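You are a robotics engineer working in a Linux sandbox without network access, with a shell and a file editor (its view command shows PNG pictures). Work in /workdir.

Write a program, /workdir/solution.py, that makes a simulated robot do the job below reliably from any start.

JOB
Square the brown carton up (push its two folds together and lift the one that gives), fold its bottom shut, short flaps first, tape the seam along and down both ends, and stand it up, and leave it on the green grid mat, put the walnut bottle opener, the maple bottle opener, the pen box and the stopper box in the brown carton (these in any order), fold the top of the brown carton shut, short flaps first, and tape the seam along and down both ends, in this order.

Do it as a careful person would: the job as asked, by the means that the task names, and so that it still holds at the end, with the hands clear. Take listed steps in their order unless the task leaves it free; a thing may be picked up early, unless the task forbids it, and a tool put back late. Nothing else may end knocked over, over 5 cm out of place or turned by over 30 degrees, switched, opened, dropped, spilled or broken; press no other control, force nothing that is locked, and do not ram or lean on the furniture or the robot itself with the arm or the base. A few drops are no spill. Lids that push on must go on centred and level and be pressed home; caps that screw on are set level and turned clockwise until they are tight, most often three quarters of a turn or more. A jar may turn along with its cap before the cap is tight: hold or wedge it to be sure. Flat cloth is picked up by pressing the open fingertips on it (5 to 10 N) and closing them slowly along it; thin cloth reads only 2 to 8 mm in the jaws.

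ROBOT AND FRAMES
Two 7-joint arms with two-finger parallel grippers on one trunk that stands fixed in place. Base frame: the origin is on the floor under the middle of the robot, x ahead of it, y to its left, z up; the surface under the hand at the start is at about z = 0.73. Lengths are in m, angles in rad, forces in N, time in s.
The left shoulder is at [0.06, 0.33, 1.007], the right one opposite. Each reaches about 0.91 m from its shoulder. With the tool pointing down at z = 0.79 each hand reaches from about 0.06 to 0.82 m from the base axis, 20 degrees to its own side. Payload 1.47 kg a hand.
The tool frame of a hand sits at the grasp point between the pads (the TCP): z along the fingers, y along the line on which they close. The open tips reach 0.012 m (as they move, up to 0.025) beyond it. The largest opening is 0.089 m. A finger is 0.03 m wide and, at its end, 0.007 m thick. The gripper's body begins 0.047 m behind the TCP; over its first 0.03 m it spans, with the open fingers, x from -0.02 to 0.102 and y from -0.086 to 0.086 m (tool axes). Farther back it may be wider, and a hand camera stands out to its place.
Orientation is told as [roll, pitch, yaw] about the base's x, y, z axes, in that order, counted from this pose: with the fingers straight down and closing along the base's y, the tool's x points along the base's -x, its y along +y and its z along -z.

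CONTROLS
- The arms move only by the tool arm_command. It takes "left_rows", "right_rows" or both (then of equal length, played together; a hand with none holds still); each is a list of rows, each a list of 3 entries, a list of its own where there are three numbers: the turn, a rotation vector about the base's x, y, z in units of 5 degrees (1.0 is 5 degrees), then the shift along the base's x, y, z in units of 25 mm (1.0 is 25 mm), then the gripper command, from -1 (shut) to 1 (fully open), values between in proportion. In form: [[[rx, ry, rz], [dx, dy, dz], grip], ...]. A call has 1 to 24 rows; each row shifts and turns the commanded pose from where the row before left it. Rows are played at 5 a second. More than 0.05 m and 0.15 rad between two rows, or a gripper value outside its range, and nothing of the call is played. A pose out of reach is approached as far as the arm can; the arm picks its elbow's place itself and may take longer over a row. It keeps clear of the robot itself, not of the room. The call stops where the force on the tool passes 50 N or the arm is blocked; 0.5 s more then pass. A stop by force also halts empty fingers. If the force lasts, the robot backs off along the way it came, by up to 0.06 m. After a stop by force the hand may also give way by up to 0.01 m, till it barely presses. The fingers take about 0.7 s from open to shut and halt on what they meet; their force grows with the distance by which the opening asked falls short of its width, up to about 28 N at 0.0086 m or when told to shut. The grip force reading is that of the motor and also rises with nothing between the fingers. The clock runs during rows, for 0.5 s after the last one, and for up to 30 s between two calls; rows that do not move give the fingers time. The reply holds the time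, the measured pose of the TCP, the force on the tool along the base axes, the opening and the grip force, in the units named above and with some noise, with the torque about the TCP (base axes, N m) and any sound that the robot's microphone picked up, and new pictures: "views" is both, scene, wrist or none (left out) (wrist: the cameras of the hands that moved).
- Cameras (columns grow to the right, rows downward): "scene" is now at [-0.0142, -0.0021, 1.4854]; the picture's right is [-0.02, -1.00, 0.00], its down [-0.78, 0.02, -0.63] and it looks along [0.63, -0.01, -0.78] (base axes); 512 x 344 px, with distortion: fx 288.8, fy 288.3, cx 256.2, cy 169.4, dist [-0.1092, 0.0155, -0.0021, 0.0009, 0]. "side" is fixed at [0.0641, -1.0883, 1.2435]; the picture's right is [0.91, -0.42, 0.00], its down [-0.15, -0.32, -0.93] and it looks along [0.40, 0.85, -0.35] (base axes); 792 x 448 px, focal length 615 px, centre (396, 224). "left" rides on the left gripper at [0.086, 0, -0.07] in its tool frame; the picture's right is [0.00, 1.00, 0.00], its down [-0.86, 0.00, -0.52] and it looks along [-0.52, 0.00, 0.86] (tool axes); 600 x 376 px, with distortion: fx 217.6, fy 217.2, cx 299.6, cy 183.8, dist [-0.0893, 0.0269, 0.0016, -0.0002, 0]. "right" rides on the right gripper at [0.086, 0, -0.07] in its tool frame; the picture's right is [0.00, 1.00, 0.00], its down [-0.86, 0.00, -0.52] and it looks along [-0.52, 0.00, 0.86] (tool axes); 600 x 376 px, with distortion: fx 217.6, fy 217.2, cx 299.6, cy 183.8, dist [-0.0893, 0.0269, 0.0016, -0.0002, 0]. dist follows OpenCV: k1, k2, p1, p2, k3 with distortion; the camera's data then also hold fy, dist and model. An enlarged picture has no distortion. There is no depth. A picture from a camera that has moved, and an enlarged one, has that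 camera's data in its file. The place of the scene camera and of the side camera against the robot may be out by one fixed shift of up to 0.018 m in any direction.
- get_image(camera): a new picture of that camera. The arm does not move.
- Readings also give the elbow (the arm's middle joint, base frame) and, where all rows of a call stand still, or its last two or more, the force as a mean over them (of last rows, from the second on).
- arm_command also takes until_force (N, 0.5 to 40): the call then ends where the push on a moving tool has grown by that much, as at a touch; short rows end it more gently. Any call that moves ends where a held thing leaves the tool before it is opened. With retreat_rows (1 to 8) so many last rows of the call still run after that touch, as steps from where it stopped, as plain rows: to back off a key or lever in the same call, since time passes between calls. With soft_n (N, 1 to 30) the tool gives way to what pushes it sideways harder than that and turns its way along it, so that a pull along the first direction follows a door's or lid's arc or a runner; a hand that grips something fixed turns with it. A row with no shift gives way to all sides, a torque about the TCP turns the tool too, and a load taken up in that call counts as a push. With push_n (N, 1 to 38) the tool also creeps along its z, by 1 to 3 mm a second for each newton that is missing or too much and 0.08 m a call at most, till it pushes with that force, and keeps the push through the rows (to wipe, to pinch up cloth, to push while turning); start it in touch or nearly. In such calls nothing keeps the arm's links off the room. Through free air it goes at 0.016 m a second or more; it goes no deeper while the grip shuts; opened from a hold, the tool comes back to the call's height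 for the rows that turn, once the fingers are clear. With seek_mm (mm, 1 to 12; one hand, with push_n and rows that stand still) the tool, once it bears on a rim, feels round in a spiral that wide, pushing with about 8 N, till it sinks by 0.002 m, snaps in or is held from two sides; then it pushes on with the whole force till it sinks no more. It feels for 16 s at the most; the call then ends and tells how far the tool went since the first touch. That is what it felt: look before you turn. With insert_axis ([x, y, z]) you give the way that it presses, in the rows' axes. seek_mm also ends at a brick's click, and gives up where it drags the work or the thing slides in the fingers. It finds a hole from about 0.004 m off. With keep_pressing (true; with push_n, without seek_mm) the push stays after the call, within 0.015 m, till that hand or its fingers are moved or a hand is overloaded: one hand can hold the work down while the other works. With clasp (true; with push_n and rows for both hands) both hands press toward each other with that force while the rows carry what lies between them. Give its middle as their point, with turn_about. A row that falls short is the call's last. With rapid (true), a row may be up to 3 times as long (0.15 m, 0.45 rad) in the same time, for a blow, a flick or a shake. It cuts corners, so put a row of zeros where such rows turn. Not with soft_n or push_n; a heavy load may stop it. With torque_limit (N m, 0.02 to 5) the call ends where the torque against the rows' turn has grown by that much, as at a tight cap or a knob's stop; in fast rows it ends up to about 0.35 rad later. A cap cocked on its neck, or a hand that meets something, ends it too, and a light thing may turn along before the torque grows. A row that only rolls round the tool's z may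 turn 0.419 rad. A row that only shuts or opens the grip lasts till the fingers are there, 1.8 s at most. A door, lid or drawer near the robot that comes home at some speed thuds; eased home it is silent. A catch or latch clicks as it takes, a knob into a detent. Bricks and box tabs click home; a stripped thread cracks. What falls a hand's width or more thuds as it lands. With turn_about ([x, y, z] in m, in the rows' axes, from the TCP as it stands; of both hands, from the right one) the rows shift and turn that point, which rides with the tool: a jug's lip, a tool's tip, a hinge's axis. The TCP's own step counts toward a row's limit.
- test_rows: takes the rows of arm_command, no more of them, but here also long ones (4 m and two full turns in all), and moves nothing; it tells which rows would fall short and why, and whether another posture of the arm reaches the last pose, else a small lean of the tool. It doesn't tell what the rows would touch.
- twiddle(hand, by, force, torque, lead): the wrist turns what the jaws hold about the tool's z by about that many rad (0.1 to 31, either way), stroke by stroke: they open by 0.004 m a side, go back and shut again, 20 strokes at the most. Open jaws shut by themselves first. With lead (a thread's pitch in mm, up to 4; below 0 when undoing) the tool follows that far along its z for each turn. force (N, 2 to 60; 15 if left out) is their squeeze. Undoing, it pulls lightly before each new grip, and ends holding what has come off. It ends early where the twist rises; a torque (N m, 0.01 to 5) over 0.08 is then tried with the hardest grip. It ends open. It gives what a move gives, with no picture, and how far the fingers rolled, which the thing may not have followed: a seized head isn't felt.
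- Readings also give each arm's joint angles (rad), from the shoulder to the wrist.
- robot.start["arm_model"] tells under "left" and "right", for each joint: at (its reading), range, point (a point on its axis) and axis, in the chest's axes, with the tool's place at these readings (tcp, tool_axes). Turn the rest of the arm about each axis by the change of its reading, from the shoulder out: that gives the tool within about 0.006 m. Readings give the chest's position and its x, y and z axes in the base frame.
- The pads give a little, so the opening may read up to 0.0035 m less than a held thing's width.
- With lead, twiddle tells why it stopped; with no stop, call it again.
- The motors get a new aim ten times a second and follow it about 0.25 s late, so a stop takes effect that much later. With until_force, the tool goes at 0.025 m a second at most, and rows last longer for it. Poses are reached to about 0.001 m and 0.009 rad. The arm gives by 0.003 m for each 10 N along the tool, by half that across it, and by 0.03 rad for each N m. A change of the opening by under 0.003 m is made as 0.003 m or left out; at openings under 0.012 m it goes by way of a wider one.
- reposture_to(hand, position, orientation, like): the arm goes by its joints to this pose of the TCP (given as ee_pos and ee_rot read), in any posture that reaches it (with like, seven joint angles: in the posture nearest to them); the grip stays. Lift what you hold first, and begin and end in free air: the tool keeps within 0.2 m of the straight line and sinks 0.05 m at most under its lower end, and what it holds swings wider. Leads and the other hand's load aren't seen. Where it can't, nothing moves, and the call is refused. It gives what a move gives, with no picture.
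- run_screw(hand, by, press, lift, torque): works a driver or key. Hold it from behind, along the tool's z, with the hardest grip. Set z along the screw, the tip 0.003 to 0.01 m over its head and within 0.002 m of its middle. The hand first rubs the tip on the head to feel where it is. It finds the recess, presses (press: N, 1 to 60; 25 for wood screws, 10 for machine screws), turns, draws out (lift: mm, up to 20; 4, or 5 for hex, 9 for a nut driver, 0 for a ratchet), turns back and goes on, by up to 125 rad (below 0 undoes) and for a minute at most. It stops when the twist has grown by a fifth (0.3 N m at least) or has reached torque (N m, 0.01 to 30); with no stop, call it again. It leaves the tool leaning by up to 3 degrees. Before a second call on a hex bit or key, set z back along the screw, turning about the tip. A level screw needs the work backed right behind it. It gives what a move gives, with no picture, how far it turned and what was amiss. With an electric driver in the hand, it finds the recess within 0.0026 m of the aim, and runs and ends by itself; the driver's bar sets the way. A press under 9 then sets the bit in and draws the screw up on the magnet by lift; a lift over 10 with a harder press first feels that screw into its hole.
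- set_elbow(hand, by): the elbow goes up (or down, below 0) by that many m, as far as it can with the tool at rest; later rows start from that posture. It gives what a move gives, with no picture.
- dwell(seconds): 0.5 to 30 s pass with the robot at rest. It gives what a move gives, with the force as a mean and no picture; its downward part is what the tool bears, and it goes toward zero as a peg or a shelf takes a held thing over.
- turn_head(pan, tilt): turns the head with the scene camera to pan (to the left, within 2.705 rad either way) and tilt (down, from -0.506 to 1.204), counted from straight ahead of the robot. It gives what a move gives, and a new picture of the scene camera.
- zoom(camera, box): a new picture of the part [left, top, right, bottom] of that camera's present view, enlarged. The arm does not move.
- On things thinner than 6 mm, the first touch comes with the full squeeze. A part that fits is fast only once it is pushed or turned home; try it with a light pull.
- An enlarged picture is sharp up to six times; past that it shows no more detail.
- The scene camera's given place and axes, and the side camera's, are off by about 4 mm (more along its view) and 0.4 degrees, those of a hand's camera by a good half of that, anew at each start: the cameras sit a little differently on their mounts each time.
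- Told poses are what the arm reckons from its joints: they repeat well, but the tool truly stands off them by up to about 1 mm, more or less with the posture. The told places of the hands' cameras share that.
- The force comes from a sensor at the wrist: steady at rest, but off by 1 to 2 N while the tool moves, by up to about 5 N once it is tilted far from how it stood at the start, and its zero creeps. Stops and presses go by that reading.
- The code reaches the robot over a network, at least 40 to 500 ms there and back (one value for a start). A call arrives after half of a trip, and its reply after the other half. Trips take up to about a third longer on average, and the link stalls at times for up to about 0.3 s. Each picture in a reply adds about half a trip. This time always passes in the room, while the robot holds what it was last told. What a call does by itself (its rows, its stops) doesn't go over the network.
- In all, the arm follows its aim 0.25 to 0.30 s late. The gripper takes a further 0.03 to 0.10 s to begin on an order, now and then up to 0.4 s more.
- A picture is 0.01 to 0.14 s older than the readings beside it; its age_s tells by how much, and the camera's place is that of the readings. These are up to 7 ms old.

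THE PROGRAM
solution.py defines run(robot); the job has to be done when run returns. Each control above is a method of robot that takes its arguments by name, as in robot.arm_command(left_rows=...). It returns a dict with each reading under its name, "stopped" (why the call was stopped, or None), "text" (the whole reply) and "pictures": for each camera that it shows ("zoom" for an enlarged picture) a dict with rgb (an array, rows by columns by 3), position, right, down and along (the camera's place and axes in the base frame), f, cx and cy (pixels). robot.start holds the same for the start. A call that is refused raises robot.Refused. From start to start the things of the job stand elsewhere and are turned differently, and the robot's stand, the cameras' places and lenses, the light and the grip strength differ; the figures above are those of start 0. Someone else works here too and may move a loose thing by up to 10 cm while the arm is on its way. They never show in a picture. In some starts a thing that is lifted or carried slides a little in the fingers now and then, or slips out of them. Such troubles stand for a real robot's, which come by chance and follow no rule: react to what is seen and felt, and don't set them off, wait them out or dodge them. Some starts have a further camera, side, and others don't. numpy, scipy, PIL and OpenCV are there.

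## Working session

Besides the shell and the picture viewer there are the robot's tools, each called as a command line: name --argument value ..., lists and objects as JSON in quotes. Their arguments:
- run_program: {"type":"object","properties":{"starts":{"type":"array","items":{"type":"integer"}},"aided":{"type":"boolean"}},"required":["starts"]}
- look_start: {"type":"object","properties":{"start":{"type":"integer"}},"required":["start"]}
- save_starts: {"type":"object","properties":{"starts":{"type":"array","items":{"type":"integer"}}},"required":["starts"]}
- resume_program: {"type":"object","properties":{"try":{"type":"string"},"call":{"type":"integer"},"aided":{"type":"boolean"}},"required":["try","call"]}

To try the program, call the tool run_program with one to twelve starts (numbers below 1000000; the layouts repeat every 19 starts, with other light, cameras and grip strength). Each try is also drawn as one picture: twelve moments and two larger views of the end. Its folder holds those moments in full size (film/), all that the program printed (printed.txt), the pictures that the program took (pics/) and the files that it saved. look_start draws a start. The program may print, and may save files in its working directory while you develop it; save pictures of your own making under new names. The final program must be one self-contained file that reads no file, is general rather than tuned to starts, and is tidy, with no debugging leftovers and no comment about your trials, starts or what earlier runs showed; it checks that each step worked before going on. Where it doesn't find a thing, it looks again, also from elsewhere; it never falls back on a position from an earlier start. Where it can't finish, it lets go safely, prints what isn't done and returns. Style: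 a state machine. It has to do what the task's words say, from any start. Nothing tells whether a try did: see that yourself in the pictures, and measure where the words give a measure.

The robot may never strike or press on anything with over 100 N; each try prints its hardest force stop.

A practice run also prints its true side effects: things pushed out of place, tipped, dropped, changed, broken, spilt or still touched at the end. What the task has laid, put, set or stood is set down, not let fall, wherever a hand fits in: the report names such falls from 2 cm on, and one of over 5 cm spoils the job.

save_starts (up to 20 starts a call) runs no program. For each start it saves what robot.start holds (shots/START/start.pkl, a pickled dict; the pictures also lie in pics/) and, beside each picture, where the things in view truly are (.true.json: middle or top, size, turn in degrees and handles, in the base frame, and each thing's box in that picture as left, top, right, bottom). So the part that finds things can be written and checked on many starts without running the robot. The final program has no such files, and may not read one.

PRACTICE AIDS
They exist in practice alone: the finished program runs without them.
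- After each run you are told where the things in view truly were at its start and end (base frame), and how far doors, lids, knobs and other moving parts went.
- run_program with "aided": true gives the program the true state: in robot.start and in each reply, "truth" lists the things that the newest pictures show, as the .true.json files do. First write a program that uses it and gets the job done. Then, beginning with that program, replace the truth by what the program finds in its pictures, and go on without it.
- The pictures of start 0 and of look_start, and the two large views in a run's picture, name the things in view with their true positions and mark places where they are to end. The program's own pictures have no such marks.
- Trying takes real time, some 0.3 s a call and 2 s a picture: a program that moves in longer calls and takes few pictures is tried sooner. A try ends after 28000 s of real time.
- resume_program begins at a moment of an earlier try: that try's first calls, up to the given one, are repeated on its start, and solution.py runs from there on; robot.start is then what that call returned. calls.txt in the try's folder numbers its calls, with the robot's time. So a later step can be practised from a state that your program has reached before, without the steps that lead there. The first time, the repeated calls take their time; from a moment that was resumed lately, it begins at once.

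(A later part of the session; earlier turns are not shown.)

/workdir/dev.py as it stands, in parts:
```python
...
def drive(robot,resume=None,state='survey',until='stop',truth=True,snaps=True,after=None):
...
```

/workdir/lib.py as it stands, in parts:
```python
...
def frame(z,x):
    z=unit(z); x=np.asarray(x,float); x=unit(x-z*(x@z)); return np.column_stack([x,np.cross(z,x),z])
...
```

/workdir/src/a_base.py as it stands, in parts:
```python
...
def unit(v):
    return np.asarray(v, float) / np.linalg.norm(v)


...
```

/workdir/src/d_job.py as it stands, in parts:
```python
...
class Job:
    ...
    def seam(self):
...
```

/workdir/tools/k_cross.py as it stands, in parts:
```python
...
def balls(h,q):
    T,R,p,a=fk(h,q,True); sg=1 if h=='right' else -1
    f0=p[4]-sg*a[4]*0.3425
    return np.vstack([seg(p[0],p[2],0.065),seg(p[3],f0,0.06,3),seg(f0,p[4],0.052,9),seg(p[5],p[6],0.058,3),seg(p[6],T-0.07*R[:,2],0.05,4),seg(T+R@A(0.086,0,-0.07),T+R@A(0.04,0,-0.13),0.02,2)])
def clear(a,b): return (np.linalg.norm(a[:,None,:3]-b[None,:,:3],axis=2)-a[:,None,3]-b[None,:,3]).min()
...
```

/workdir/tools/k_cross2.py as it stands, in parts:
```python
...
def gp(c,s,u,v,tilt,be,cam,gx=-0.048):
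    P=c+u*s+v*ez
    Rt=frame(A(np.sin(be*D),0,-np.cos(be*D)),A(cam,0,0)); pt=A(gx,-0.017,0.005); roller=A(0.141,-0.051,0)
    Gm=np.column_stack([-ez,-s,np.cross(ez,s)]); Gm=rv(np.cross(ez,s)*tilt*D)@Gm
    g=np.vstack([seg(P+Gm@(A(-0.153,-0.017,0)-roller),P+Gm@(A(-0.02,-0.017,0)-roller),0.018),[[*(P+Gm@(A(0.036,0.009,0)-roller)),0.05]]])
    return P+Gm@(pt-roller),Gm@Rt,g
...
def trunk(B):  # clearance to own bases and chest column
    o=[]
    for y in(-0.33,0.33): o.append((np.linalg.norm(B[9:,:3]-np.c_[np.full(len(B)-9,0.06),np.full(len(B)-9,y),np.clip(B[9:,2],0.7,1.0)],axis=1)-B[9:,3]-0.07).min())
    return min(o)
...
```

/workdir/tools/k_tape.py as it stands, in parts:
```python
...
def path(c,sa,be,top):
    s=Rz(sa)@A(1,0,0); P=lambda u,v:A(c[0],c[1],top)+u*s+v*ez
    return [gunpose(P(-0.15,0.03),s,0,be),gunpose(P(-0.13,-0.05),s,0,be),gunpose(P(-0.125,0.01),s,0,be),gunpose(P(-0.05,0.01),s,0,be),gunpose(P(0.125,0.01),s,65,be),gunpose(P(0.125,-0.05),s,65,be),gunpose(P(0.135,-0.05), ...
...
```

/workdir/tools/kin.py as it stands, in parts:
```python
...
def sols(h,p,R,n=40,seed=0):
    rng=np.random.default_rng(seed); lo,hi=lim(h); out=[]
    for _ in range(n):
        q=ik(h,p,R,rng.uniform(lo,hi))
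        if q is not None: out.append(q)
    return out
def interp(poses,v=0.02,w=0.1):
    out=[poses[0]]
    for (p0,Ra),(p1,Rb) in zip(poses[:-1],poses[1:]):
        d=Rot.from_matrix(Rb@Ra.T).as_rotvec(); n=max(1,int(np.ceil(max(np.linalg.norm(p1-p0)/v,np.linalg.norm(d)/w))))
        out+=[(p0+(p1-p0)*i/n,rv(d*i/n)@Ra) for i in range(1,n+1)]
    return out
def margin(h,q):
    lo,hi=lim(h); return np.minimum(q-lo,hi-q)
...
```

```bash
cd /workdir; tools/lg | sed -E 's/ (bt|ft|lt|rt)-?[0-9]+\??//g'
```

```text
== short_flaps
48 short_flaps:390 t124 L[0.495 -0.002 1.015] F[0.0 0.5 0.3] w0 R[0.601 -0.221 1.02] F[0.0 0.2 -0.1] w89 bb-2 lw89 rb0 c[0.475, -0.169, 0.854] y-75.0 t90
49 short_flaps:391 t126 L[0.496 -0.007 0.975] F[-0.2 0.3 0.2] w0 R[0.601 -0.221 0.97] F[0.2 0.5 0.0] w89 bb-2 lw89 rb0 c[0.475, -0.169, 0.854] y-75.0 t90
50 short_flaps:393 t129 L[0.514 -0.072 0.956] F[-0.6 3.2 2.6] w0 R[0.586 -0.16 0.95] F[0.5 -3.1 5.7] w89 bb-5 fb-4 lb51 lw97 rb48 c[0.482, -0.184, 0.854] y-70.0 t90
51 short_flaps:394 t131 L[0.516 -0.075 0.94] F[-6.0 6.0 20.0] w0 bb-12 fb-4 lb68 lw96 rb49 c[0.482, -0.183, 0.854] y-70.0 t90
52 short_flaps:395 t134 R[0.58 -0.141 0.912] F[1.5 -1.7 4.1] w89 bb-5 fb-1 lb90 lw92 rb90 c[0.479, -0.177, 0.854] y-69.0 t90
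53 short_flaps:396 t136 L[0.493 0.014 1.004] F[-0.5 0.0 -0.1] w0 bb-5 fb-1 lb90 lw92 rb90 c[0.479, -0.177, 0.854] y-69.0 t90
== long_flaps
55 long_flaps:413 t141 L[0.449 -0.069 0.966] F[-2.0 2.9 0.6] w4 bb-5 fb0 lb89 lw92 rb89 c[0.482, -0.173, 0.854] y-73.0 t90
56 long_flaps:414 t145 L[0.509 -0.053 0.923] F[-1.2 4.0 1.3] w4 bb-5 fb71 lb90 lw92 rb90 c[0.482, -0.175, 0.854] y-73.0 t90
57 long_flaps:412 t150 R[0.67 -0.3 1.031] F[-0.6 1.3 -0.4] w40 bb-5 fb71 lb87 lw92 rb89 c[0.48, -0.176, 0.854] y-74.0 t90
58 long_flaps:413 t153 R[0.65 -0.227 0.966] F[2.0 0.9 -0.4] w4 bb0 fb71 lb87 lw92 rb89 c[0.478, -0.176, 0.854] y-75.0 t90
59 long_flaps:414 t157 R[0.594 -0.245 0.935] F[-1.2 -1.9 26.8] w4 bb65 fb77 lb101 lw91 rb89 c[0.481, -0.175, 0.854] y-74.0 t86
60 long_flaps:415 t159 L[0.491 -0.059 0.952] F[-2.0 2.4 -0.1] w4 R[0.609 -0.24 0.95] F[2.2 -1.6 0.3] w4 bb43 fb41 lb88 lw91 rb88 c[0.477, -0.175, 0.856] y-75.0 t91
61 long_flaps:416 t161 L[0.507 0.009 0.988] F[0.2 0.1 0.0] w30 R[0.592 -0.306 0.987] F[-0.1 1.0 -0.2] w30 bb31 fb39 lb85 lw89 rb85 c[0.473, -0.171, 0.854] y-75.0 t90
62 long_flaps:417 t166 L[0.488 0.082 1.054] F[0.3 0.4 0.2] w30 R[0.612 -0.379 1.053] F[0.0 0.5 -1.0] w30 bb31 fb39 lb85 lw89 rb85 c[0.473, -0.171, 0.854] y-75.0 t90
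== shut
65 shut:430 t172 L[0.529 -0.084 1.009] F[-0.3 0.2 0.0] w89 bb31 fb39 lb85 lw89 rb85 c[0.473, -0.171, 0.854] y-75.0 t90
66 shut:432 t176 L[0.529 -0.078 0.932] F[1.4 -1.1 9.3] w39 bb88 fb88 lb89 lw89 rb89 c[0.472, -0.172, 0.854] y-75.0 t90
67 shut:433 t178 L[0.529 -0.077 0.931] F[-0.5 0.1 11.9] w39 bb89 fb90 lb89 lw89 rb89 c[0.472, -0.172, 0.854] y-75.0 t90
68 shut:433 t179 L[0.529 -0.077 0.931] F[-0.3 0.2 14.1] w39 bb90 fb90 lb90 lw89 rb90 c[0.472, -0.172, 0.854] y-75.0 t90
== take_gun
70 take_gun:451 t182 L[0.529 -0.077 0.931] F[-1.3 1.4 15.2] w39 R[0.616 -0.504 1.051] F[0.0 0.9 0.0] w30 bb90 fb90 lb90 lw89 rb90 c[0.472, -0.172, 0.854] y-75.0 t90
71 take_gun:452 t184 L[0.529 -0.077 0.931] F[-0.4 0.0 14.1] w39 R[0.667 -0.506 0.924] F[0.3 0.2 0.1] w30 q[-0.5 0.4 0.2 1.7 0.0 0.8 -0.4] bb90 fb90 lb90 lw89 rb90 c[0.472, -0.172, 0.854] y-75.0 t90
73 take_gun:454 t189 L[0.529 -0.077 0.931] F[-0.8 0.5 14.5] w39 R[0.666 -0.505 0.764] F[-1.5 0.4 3.7] w22 bb90 fb90 lb90 lw89 rb90 c[0.472, -0.172, 0.854] y-75.0 t90
74 take_gun:455 t191 L[0.529 -0.077 0.931] F[-0.6 0.4 14.5] w39 R[0.666 -0.506 0.864] F[0.3 0.0 -4.4] w22 bb90 fb90 lb90 lw89 rb90 c[0.472, -0.172, 0.854] y-75.0 t90
== first_end
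76 first_end:462 t195 L[0.529 -0.077 0.931] F[-0.8 0.7 14.6] w40 R[0.5 -0.505 1.116] F[0.4 0.3 -4.1] w22 bb90 fb90 lb90 lw89 rb90 c[0.473, -0.171, 0.854] y-75.0 t90
77 first_end:463 t201 L[0.529 -0.077 0.931] F[-0.7 0.2 14.9] w39 R[0.629 -0.476 1.117] F[1.2 -0.1 -2.9] w22 q[-1.7 -0.2 1.1 2.1 1.8 1.0 1.7] bb90 fb90 lb90 lw89 rb90 c[0.473, -0.171, 0.854] y-75.0 t90
78 first_end:464 t203 L[0.529 -0.077 0.931] F[-0.5 0.3 14.5] w39 R[0.621 -0.45 1.002] F[0.7 0.5 -3.6] w22 bb90 fb90 lb90 lw89 rb90 c[0.473, -0.171, 0.854] y-75.0 t90
79 first_end:465 t205 L[0.529 -0.077 0.931] F[-0.8 0.2 14.7] w39 R[0.614 -0.429 0.984] F[0.5 0.3 -3.8] w22 bb90 fb90 lb90 lw89 rb90 c[0.473, -0.171, 0.854] y-75.0 t90
80 first_end:467 t207 L[0.529 -0.077 0.931] F[-0.7 0.3 14.7] w39 R[0.614 -0.425 0.984] F[0.7 0.2 -3.5] w22 bb90 fb90 lb90 lw89 rb90 c[0.473, -0.171, 0.854] y-75.0 t90
81 first_end:467 t208 L[0.529 -0.077 0.931] F[-0.7 0.4 14.7] w40 R[0.612 -0.421 0.984] F[0.7 -1.1 -3.8] w22 bb90 fb90 lb90 lw89 rb90 c[0.473, -0.171, 0.854] y-75.0 t90
82 first_end:467 t210 L[0.529 -0.077 0.931] F[-0.8 0.5 14.8] w40 R[0.612 -0.42 0.984] F[1.5 -3.4 -3.1] w22 bb90 fb90 lb90 lw89 rb90 c[0.473, -0.171, 0.854] y-75.0 t90
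83 first_end:467 t211 L[0.529 -0.077 0.931] F[-0.8 0.6 14.8] w40 R[0.612 -0.42 0.984] F[2.0 -3.5 -3.6] w22 bb90 fb90 lb90 lw89 rb90 c[0.473, -0.171, 0.854] y-75.0 t90
84 first_end:469 t217 L[0.53 -0.077 0.931] F[-0.7 0.5 14.7] w40 R[0.602 -0.38 1.067] F[1.3 -0.5 -4.0] w22 bb90 fb90 lb90 lw89 rb90 c[0.473, -0.171, 0.854] y-75.0 t90 heard: rip
85 first_end:469 t223 L[0.53 -0.077 0.931] F[-0.8 0.5 14.6] w39 R[0.583 -0.307 1.112] F[1.1 0.4 -3.6] w22 bb90 fb90 lb90 lw89 rb90 c[0.473, -0.171, 0.854] y-75.0 t90
86 first_end:469 t227 L[0.53 -0.077 0.931] F[-0.7 0.4 14.7] w39 R[0.569 -0.257 1.12] F[0.7 0.0 -3.6] w22 bb90 fb90 lb90 lw89 rb90 c[0.473, -0.171, 0.854] y-75.0 t90
87 first_end:472 t228 L[0.53 -0.077 0.931] F[-0.7 0.4 14.7] w39 R[0.569 -0.257 1.118] F[0.8 -0.1 -3.8] w22 bb90 fb90 lb90 lw89 rb90 c[0.473, -0.171, 0.854] y-75.0 t90
88 first_end:472 t230 L[0.53 -0.077 0.931] F[-0.7 0.4 14.6] w39 R[0.569 -0.257 1.116] F[1.1 0.0 -3.0] w22 bb90 fb90 lb90 lw89 rb90 c[0.473, -0.171, 0.854] y-75.0 t90
89 first_end:472 t231 L[0.53 -0.077 0.931] F[-0.6 0.3 14.5] w39 R[0.569 -0.258 1.115] F[1.1 -1.2 -0.6] w22 bb90 fb90 lb90 lw89 rb90 c[0.473, -0.171, 0.854] y-75.0 t90
90 first_end:472 t233 L[0.53 -0.077 0.931] F[-0.7 0.4 14.6] w39 R[0.569 -0.258 1.114] F[1.4 -2.3 -0.5] w22 bb90 fb90 lb90 lw89 rb90 c[0.473, -0.171, 0.854] y-75.0 t90 heard: rip
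91 first_end:472 t234 L[0.53 -0.077 0.931] F[-0.7 0.4 14.6] w39 R[0.57 -0.258 1.113] F[1.3 -2.6 -0.4] w22 bb90 fb90 lb90 lw89 rb90 c[0.473, -0.171, 0.854] y-75.0 t90
92 first_end:472 t236 L[0.529 -0.077 0.931] F[-0.8 0.4 14.7] w40 R[0.57 -0.258 1.112] F[1.5 -2.7 -0.5] w22 bb90 fb90 lb90 lw89 rb90 c[0.473, -0.171, 0.854] y-75.0 t90
93 first_end:472 t237 L[0.529 -0.077 0.931] F[-0.7 0.5 14.7] w40 R[0.569 -0.259 1.112] F[1.9 -2.8 -0.4] w22 bb90 fb90 lb90 lw89 rb90 c[0.473, -0.171, 0.854] y-75.0 t90
94 first_end:472 t239 L[0.529 -0.077 0.931] F[-0.7 0.5 14.5] w40 R[0.569 -0.259 1.112] F[1.5 -2.8 0.1] w22 bb90 fb90 lb90 lw89 rb90 c[0.473, -0.171, 0.854] y-75.0 t90
95 first_end:472 t240 L[0.529 -0.077 0.931] F[-0.7 0.3 14.6] w39 R[0.569 -0.258 1.112] F[1.4 -3.4 1.8] w22 bb90 fb90 lb90 lw89 rb90 c[0.473, -0.171, 0.854] y-75.0 t90
96 first_end:474 t244 L[0.529 -0.077 0.931] F[-0.5 0.1 14.3] w39 R[0.552 -0.192 1.116] F[1.2 -1.5 8.8] w22 bb90 fb90 lb90 lw89 rb90 c[0.473, -0.171, 0.854] y-75.0 t90 heard: rip
== seam
98 seam:479 t246 L[0.527 -0.077 0.944] F[-0.1 -0.1 -0.1] w38 R[0.552 -0.192 1.116] F[0.9 -1.4 8.8] w22 bb90 fb90 lb90 lw89 rb90 c[0.472, -0.171, 0.854] y-75.0 t90
99 seam:480 t250 L[0.55 0.33 1.2] F[0.3 0.6 -0.1] w45 R[0.552 -0.192 1.116] F[1.1 -1.1 8.5] w22 bb90 fb90 lb90 lw89 rb90 c[0.472, -0.171, 0.854] y-75.0 t90
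100 seam:484 t256 R[0.523 -0.086 1.102] F[1.0 -0.9 6.0] w22 bb90 fb90 lb90 lw89 rb90 c[0.472, -0.172, 0.854] y-75.0 t90 heard: rip, rip
101 seam:484 t261 R[0.497 0.015 1.067] F[1.1 -0.3 3.2] w22 bb90 fb90 lb90 lw89 rb90 c[0.472, -0.172, 0.854] y-75.0 t90 heard: rip, rip, rip
102 seam:484 t266 R[0.484 0.064 1.04] F[0.1 0.5 2.3] w22 !J7=3.03 bb90 fb90 lb90 lw89 rb90 c[0.472, -0.172, 0.854] y-75.0 t90 right hand out of reach, approached as far as the arm can: row 14 (row 14: 
TROUBLE the right hand fell short by 0.047 m
```

```bash
cd /workdir
cat > tools/k_fam.py <<'E'
import sys; sys.path.insert(0,'/workdir/tools')
from k_cross2 import *
from multiprocessing import Pool
def fine(h,q,p1,R1):
    q=np.array(q); qs=[]
    for p,R in interp([fk(h,q),(p1,R1)],0.02,0.08)[1:]:
        q=ik(h,p,R,q,25)
        if q is None: return None
        qs.append(q)
    return qs
def WPs(te): return [(-0.128,-0.048,-40),(-0.12,0.012,-10),(-0.09,0.012,10),(-0.04,0.012,10),(0.1,0.012,te),(0.125,-0.012,te),(0.125,-0.05,te),(0.135,-0.05,40)]
def Lball(c,s):
    n=np.cross(s,ez); R2=rv(-s*12*D)@rv(-n*12*D)@frame(-ez,-s)
    return balls('left',ik('left',c+0.025*ez,R2,[0.45,0.55,0.35,1.6,-0.33,0.73,-0.37]))
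def run1(c,yaw,be,cam,te,q0):
    s=Rz(90+yaw)@ex; W=WPs(te); q=ik('right',*gp(c,s,*W[0],be,cam,-0.055)[:2],q0)
    if q is None: return None
    Q=[q]; cl=[]; BL=Lball(c,s); zl=9; tr=9
    for i,w in enumerate(W[1:],1):
        qs=fine('right',Q[-1],*gp(c,s,*w,be,cam,-0.055)[:2])
        if qs is None: return None
        Q+=qs; B=balls('right',Q[-1]); zl=min(zl,(B[:,2]-B[:,3]).min()); tr=min(tr,trunk(B))
        if i>=4: cl.append(clear(B,BL))
    Q=np.array(Q); m=np.min([margin('right',x) for x in Q],0)
    return dict(m=m.min(),j=m.argmin()+1,j6=np.abs(Q[:,5]).min(),cl=min(cl[:3]),cl40=cl[3],zl=zl,tr=tr,q0=Q[0],q1=Q[-2],el=fk('right',Q[-2],True)[2][3])
def job(a):
    be,cam,te,yaw=a; c=A(0.56,-0.15,0.904); s=Rz(90+yaw)@ex; out=[]
    for q0 in sols('right',*gp(c,s,*WPs(te)[0],be,cam,-0.055)[:2],n=40):
        if margin('right',q0).min()<0.2: continue
        r=run1(c,yaw,be,cam,te,q0)
        if r and r['m']>0.12 and r['zl']>0.76 and r['tr']>0: out.append(r)
    out.sort(key=lambda r:-min(r['cl'],r['m']/4,r['j6']/4+0.03))
    return a,out
if __name__=='__main__':
    c=A(0.547,-0.151,0.904); s=Rz(105)@ex
    q=ik('right',*gp(c,s,-0.205,0.06,-30,15,1,-0.055)[:2],[-1.7,-0.2,1.1,2.1,1.8,1.0,1.7])
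    for w in WPs(70)[:5]:
        qs=fine('right',q,*gp(c,s,*w,15,1,-0.055)[:2])
        if qs is None: print('fail',w); break
        q=qs[-1]; print(w,np.round(q,2))
    with Pool(2) as P:
        for a,out in P.imap(job,[(be,cam,65,15) for be in(-20,0,15,30) for cam in(1,-1)]):
            print(a,len(out))
            for r in out[:4]: print('   m%.2f J%d j6 %.2f cl %.3f %.3f zl %.2f tr %.2f'%tuple(r[k] for k in('m','j','j6','cl','cl40','zl','tr')),np.round(r['q0'],1),np.round(r['q1'],1),np.round(r['el'],2))
E
time python3 tools/k_fam.py
```

```text
(-0.128, -0.048, -40) [-1.6   0.19  1.23  2.33  1.96  0.8   1.31]
(-0.12, 0.012, -10) [-1.31 -0.77  1.    2.47  2.14  0.99  1.52]
(-0.09, 0.012, 10) [-1.1  -1.1   1.07  2.51  2.23  0.76  1.49]
(-0.04, 0.012, 10) [-0.99 -1.16  1.12  2.5   2.22  0.65  1.6 ]
(0.1, 0.012, 70) [-1.2  -1.    2.2   1.71  1.93 -0.75  1.17]
(-20, 1, 65, 15) 0
(-20, -1, 65, 15) 0
(0, 1, 65, 15) 0
(0, -1, 65, 15) 1
   m0.49 J4 j6 0.40 cl 0.064 0.056 zl 0.85 tr 0.14 [-1.3  0.9  1.   2.4 -0.8 -1.   0.3] [-1.  -1.1  1.9  2.3  0.9 -0.6 -0.3] [-0.04 -0.07  1.12]
(15, 1, 65, 15) 5
   m0.69 J2 j6 0.03 cl 0.060 0.039 zl 0.88 tr 0.10 [-1.6  0.3  1.3  2.3  1.9  0.7  1.3] [-1.1 -1.   2.   1.9  1.9 -0.5  1.6] [-0.02 -0.08  1.15]
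   m0.29 J3 j6 0.01 cl 0.043 0.022 zl 0.92 tr 0.19 [-1.7  1.3  1.4  2.  -2.5 -0.1 -1.3] [-1.7 -0.2  2.7  2.2 -1.8  0.9 -1.6] [ 0.09 -0.24  1.29]
   m0.57 J2 j6 0.01 cl 0.042 0.021 zl 0.92 tr 0.18 [ 1.4 -1.4 -1.7  2.1 -2.  -0.  -2. ] [ 2.1  0.3 -1.2  2.2 -1.7  0.7 -1.5] [ 0.04 -0.21  1.28]
   m0.60 J7 j6 0.01 cl 0.050 0.034 zl 0.92 tr 0.17 [-1.4  0.8  1.   2.2 -1.3 -0.6 -2.3] [-0.9 -1.2  1.5  2.3 -0.8 -0.  -2. ] [-0.08 -0.09  1.12]
(15, -1, 65, 15) 4
   m0.40 J6 j6 0.27 cl 0.060 0.039 zl 0.88 tr 0.10 [ 1.4 -1.3 -1.6  2.5 -0.1 -0.3 -0.5] [ 1.2  0.6 -0.   1.9  1.3 -1.1 -1.4] [ 0.13 -0.14  1.23]
   m0.51 J2 j6 0.04 cl 0.042 0.021 zl 0.93 tr 0.18 [ 1.4 -1.5 -1.7  2.2 -1.9  0.   1. ] [ 2.2  0.4 -1.2  2.2 -1.7  0.7  1.6] [ 0.03 -0.2   1.27]
   m0.62 J4 j6 0.02 cl 0.049 0.032 zl 0.93 tr 0.17 [-1.5  0.9  1.1  2.2 -1.3 -0.5  0.8] [-0.9 -1.2  1.5  2.2 -0.9 -0.   1.3] [-0.08 -0.09  1.13]
   m0.52 J4 j6 0.00 cl 0.060 0.039 zl 0.93 tr 0.15 [-1.   0.6  0.4  2.2 -1.2 -1.   1. ] [-0.8 -1.3  1.6  2.3 -0.  -0.1  0.6] [-0.09 -0.09  1.1 ]
(30, 1, 65, 15) 3
   m0.33 J7 j6 0.48 cl 0.031 -0.002 zl 0.93 tr 0.16 [-1.7  1.6  1.6  2.2 -1.3  0.5 -2.7] [-1.3 -0.3  2.3  2.  -1.3  0.9 -1.9] [ 0.07 -0.21  1.28]
   m0.23 J7 j6 0.28 cl 0.028 -0.003 zl 0.93 tr 0.16 [-1.7  1.5  1.6  2.2 -1.1  0.4 -2.8] [-1.7 -0.2  2.7  2.  -1.4  1.  -1.9] [ 0.09 -0.22  1.28]
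   m0.22 J2 j6 0.59 cl -0.023 -0.043 zl 0.87 tr 0.09 [-1.2  0.7  0.8  1.8 -2.  -0.7 -1.4] [-1.3 -1.6  1.1  1.5 -2.  -1.  -0.3] [ 0.03 -0.03  1.01]
(30, -1, 65, 15) 3
   m0.50 J2 j6 0.01 cl 0.058 0.017 zl 0.93 tr 0.14 [ 1.5 -0.4 -1.8  2.2  1.3  0.6 -1.4] [-0.9 -1.3  1.6  2.1  0.4  0.4  0.1] [-0.08 -0.08  1.09]
   m0.63 J4 j6 0.01 cl 0.053 0.017 zl 0.93 tr 0.15 [ 1.4 -1.  -1.6  2.3  0.1  0.1 -0.5] [-0.9 -1.   1.6  2.1 -0.2  0.3  0.6] [-0.06 -0.11  1.16]
   m0.39 J7 j6 0.66 cl 0.022 0.005 zl 0.93 tr 0.08 [ 1.7 -1.6 -1.2  1.8  2.  -0.8 -2.7] [ 1.7  0.8 -0.7  1.5  2.2 -0.9 -2.1] [ 0.07 -0.09  1.18]
real	0m4.116s
user	0m7.430s
sys	0m0.139s
```

```bash
cd /workdir; cat > tools/k_fam2.py <<'E'
import sys; sys.path.insert(0,'/workdir/tools')
from k_fam import *
CS=[A(0.595,-0.17,0.904),A(0.595,-0.17,0.83),A(0.53,-0.11,0.904),A(0.53,-0.11,0.83)]
def job(a):
    be,cam,te,yaw=a; c=A(0.56,-0.15,0.87); s=Rz(90+yaw)@ex; out=[]
    for q0 in sols('right',*gp(c,s,*WPs(te)[0],be,cam,-0.055)[:2],n=90):
        if margin('right',q0).min()<0.2: continue
        rs=[]
        for cc in CS:
            r=run1(cc,yaw,be,cam,te,q0)
            if not(r and r['m']>0.12 and r['zl']>0.76 and r['tr']>0): break
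            rs.append(r)
        else:
            r={k:min(x[k] for x in rs) for k in('m','j6','cl','cl40','zl','tr')}; r.update(q0=q0,q1=rs[0]['q1'],el=rs[0]['el'],e0=fk('right',q0,True)[2][3],j=min(rs,key=lambda x:x['m'])['j']); out.append(r)
    out.sort(key=lambda r:-min(r['cl'],r['m']/5,r['j6']/5))
    return a,out
if __name__=='__main__':
    with Pool(2) as P:
        for a,out in P.imap(job,[(be,cam,65,yaw) for yaw in(15,25,35) for be in(-10,0,15,30) for cam in(1,-1)]):
            print(a,len(out))
            for r in out[:2]:
              if r['j6']>0.1: print('   m%.2f J%d j6 %.2f cl %.3f %.3f zl %.2f tr %.2f'%tuple(r[k] for k in('m','j','j6','cl','cl40','zl','tr')),np.round(r['q0'],1),np.round(r['q1'],1),np.round(r['e0'],2),np.round(r['el'],2))
E
time python3 tools/k_fam2.py
```

```text
(-10, 1, 65, 15) 0
(-10, -1, 65, 15) 0
(0, 1, 65, 15) 0
(0, -1, 65, 15) 0
(15, 1, 65, 15) 1
(15, -1, 65, 15) 1
   m0.13 J2 j6 0.18 cl 0.023 0.014 zl 0.85 tr 0.13 [-1.8  1.8  1.5  2.2 -1.9  0.3  0.8] [-0.3  0.7  1.5  2.2 -2.2  1.4  1.3] [ 0.06 -0.62  0.93] [ 0.26 -0.34  1.23]
(30, 1, 65, 15) 1
(30, -1, 65, 15) 4
(-10, 1, 65, 25) 0
(-10, -1, 65, 25) 0
(0, 1, 65, 25) 0
(0, -1, 65, 25) 0
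(15, 1, 65, 25) 2
(15, -1, 65, 25) 2
(30, 1, 65, 25) 2
(30, -1, 65, 25) 11
(-10, 1, 65, 35) 0
(-10, -1, 65, 35) 0
(0, 1, 65, 35) 0
(0, -1, 65, 35) 0
(15, 1, 65, 35) 2
(15, -1, 65, 35) 2
(30, 1, 65, 35) 3
(30, -1, 65, 35) 6
   m0.30 J2 j6 0.36 cl 0.045 0.020 zl 0.86 tr 0.15 [-1.3  1.7  1.7  1.7 -0.9  0.8 -0.2] [-1.2  0.3  2.2  2.4 -1.9  0.9  1.3] [ 0.18 -0.6   0.97] [ 0.12 -0.37  1.3 ]
real	0m28.627s
user	0m54.593s
sys	0m0.084s
```

```bash
cd /workdir; cat > tools/k_fam3.py <<'E'
import sys; sys.path.insert(0,'/workdir/tools')
from k_fam import *
def swivel(q):
    T,R,p,a=fk('right',q,True); S=p[0]; w=unit(T-0.247*R[:,2]-S); up=unit(ez-w*(w@ez)); lf=np.cross(up,w); e=p[3]-S
    return np.degrees(np.arctan2(e@lf,e@up))
for be in(0,10):
 for c in(A(0.595,-0.17,0.83),A(0.53,-0.11,0.904)):
  s=Rz(105)@ex; BL=Lball(c,s); print('be',be,c)
  for w in[(-0.128,-0.048,-40),(-0.12,0.012,-10),(-0.04,0.012,10),(0.02,0.012,35),(0.1,0.012,65),(0.125,-0.05,65),(0.135,-0.05,40)]:
    S=[(swivel(q),q) for q in sols('right',*gp(c,s,*w,be,-1,-0.055)[:2],n=150) if margin('right',q).min()>0.15 and q[5]<0 and abs(q[4])<2.2 and q[2]>0 and q[0]<0.5]
    S.sort(key=lambda x:x[0]); o=''; last=-999
    for a,q in S:
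        if a-last>19 and abs(a)<100: last=a; o+=' %d:(%.1f %.1f %.1f)'%(a,*q[4:])+('c%.0f'%(1000*clear(balls('right',q),BL)) if w[0]>0.09 else '')
    print('  ',w,o)
E
python3 tools/k_fam3.py
```

```text
be 0 [ 0.595 -0.17   0.83 ]
   (-0.128, -0.048, -40)  -98:(-0.3 -0.5 -0.9) -71:(-0.9 -0.7 -0.0) -50:(-0.9 -0.9 0.3) -30:(-0.9 -1.1 0.5)
   (-0.12, 0.012, -10)  -94:(0.2 -0.8 -1.5) -75:(-0.1 -0.8 -1.1) -52:(-0.4 -0.9 -0.5) -9:(-0.6 -1.2 0.2) 15:(-0.5 -1.4 0.6)
   (-0.04, 0.012, 10)  -72:(0.1 -1.3 -1.5) -39:(0.0 -1.3 -0.9) -19:(-0.0 -1.3 -0.5) 37:(-0.1 -1.3 0.5) 56:(-0.1 -1.4 0.9)
   (0.02, 0.012, 35)  -34:(0.3 -1.5 -1.3) 27:(0.4 -1.2 -0.3) 47:(0.3 -1.1 0.1) 73:(0.1 -1.0 0.6)
   (0.1, 0.012, 65)  23:(0.9 -1.1 -1.1)c68 61:(0.9 -0.7 -0.6)c68 86:(0.5 -0.5 0.1)c68
   (0.125, -0.05, 65)  32:(1.0 -1.1 -1.1)c99 64:(1.1 -0.7 -0.7)c133 86:(1.0 -0.5 -0.3)c133
   (0.135, -0.05, 40)  30:(0.8 -1.1 -0.5)c57 57:(0.8 -0.8 -0.1)c57 80:(0.5 -0.6 0.4)c57
be 0 [ 0.53  -0.11   0.904]
   (-0.128, -0.048, -40)  -98:(0.1 -0.8 -1.1) -73:(-0.4 -0.8 -0.4) -54:(-0.6 -1.0 -0.0) -9:(-0.7 -1.4 0.7)
   (-0.12, 0.012, -10)  -87:(0.4 -1.1 -1.4) -48:(0.0 -1.0 -0.6) -23:(-0.3 -1.0 -0.1) -4:(-0.4 -1.1 0.3) 27:(-0.5 -1.3 0.8)
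   (-0.04, 0.012, 10)  -55:(0.5 -1.4 -1.3) -32:(0.4 -1.2 -0.9) -3:(0.3 -1.1 -0.4) 16:(0.1 -1.0 0.0) 44:(-0.2 -1.1 0.6) 91:(-0.4 -1.3 1.5)
   (0.02, 0.012, 35)  -22:(0.7 -1.4 -1.3) 16:(0.8 -1.0 -0.8) 39:(0.6 -0.8 -0.3) 68:(0.1 -0.7 0.5)
   (0.1, 0.012, 65)  60:(1.4 -0.6 -1.2)c72 80:(1.2 -0.3 -0.9)c72
   (0.125, -0.05, 65)  59:(1.5 -0.7 -1.3)c136 88:(2.1 -0.3 -1.6)c133
   (0.135, -0.05, 40)  54:(1.2 -0.7 -0.6)c57 80:(0.7 -0.4 0.1)c57
be 10 [ 0.595 -0.17   0.83 ]
   (-0.128, -0.048, -40)  -91:(0.4 -0.3 -1.3) -64:(-1.1 -0.5 0.3) -29:(-1.1 -1.0 0.7)
   (-0.12, 0.012, -10)  -89:(0.6 -0.8 -1.7) -59:(0.0 -0.7 -0.9) -34:(-0.5 -0.8 -0.1) -13:(-0.7 -0.9 0.3) 20:(-0.7 -1.2 0.8)
   (-0.04, 0.012, 10)  -65:(0.4 -1.2 -1.5) -41:(0.3 -1.1 -1.0) -18:(0.2 -1.0 -0.6) 18:(-0.2 -1.0 0.2) 40:(-0.4 -1.1 0.7) 99:(-0.4 -1.5 1.6)
   (0.02, 0.012, 35)  -45:(0.6 -1.5 -1.5) 12:(0.6 -1.0 -0.7) 33:(0.5 -0.9 -0.3) 64:(-0.0 -0.7 0.5) 87:(-0.4 -0.8 1.1)
   (0.1, 0.012, 65)  61:(1.4 -0.6 -1.2)c68 83:(1.5 -0.3 -1.0)c68
   (0.125, -0.05, 65)  21:(1.2 -1.1 -1.4)c86 59:(1.6 -0.7 -1.3)c131 84:(2.1 -0.4 -1.6)c133
   (0.135, -0.05, 40)  -27:(0.8 -1.5 -1.3)c46 19:(1.0 -1.0 -0.9)c49 54:(1.0 -0.6 -0.4)c49 80:(0.1 -0.4 0.7)c49
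be 10 [ 0.53  -0.11   0.904]
   (-0.128, -0.048, -40)  -96:(0.6 -0.6 -1.4) -76:(-0.0 -0.5 -0.6) -55:(-0.7 -0.7 0.1) -26:(-0.9 -1.0 0.7)
   (-0.12, 0.012, -10)  -96:(0.8 -1.1 -1.8) -63:(0.6 -0.8 -1.2) -36:(0.0 -0.7 -0.4) -13:(-0.5 -0.7 0.3) 7:(-0.8 -0.9 0.7)
   (-0.04, 0.012, 10)  -65:(0.8 -1.4 -1.5) -34:(0.8 -1.1 -1.1) -7:(0.6 -0.8 -0.7) 12:(0.2 -0.7 -0.1) 32:(-0.3 -0.7 0.5) 79:(-0.8 -1.1 1.5)
   (0.02, 0.012, 35)  5:(1.1 -1.0 -1.2) 26:(1.1 -0.7 -0.9) 52:(0.7 -0.4 -0.3)
   (0.1, 0.012, 65)  49:(1.8 -0.7 -1.9)c74
   (0.125, -0.05, 65)  49:(1.9 -0.8 -1.8)c86
   (0.135, -0.05, 40)  48:(1.7 -0.6 -1.2)c53 75:(-0.2 -0.1 0.9)c53
```

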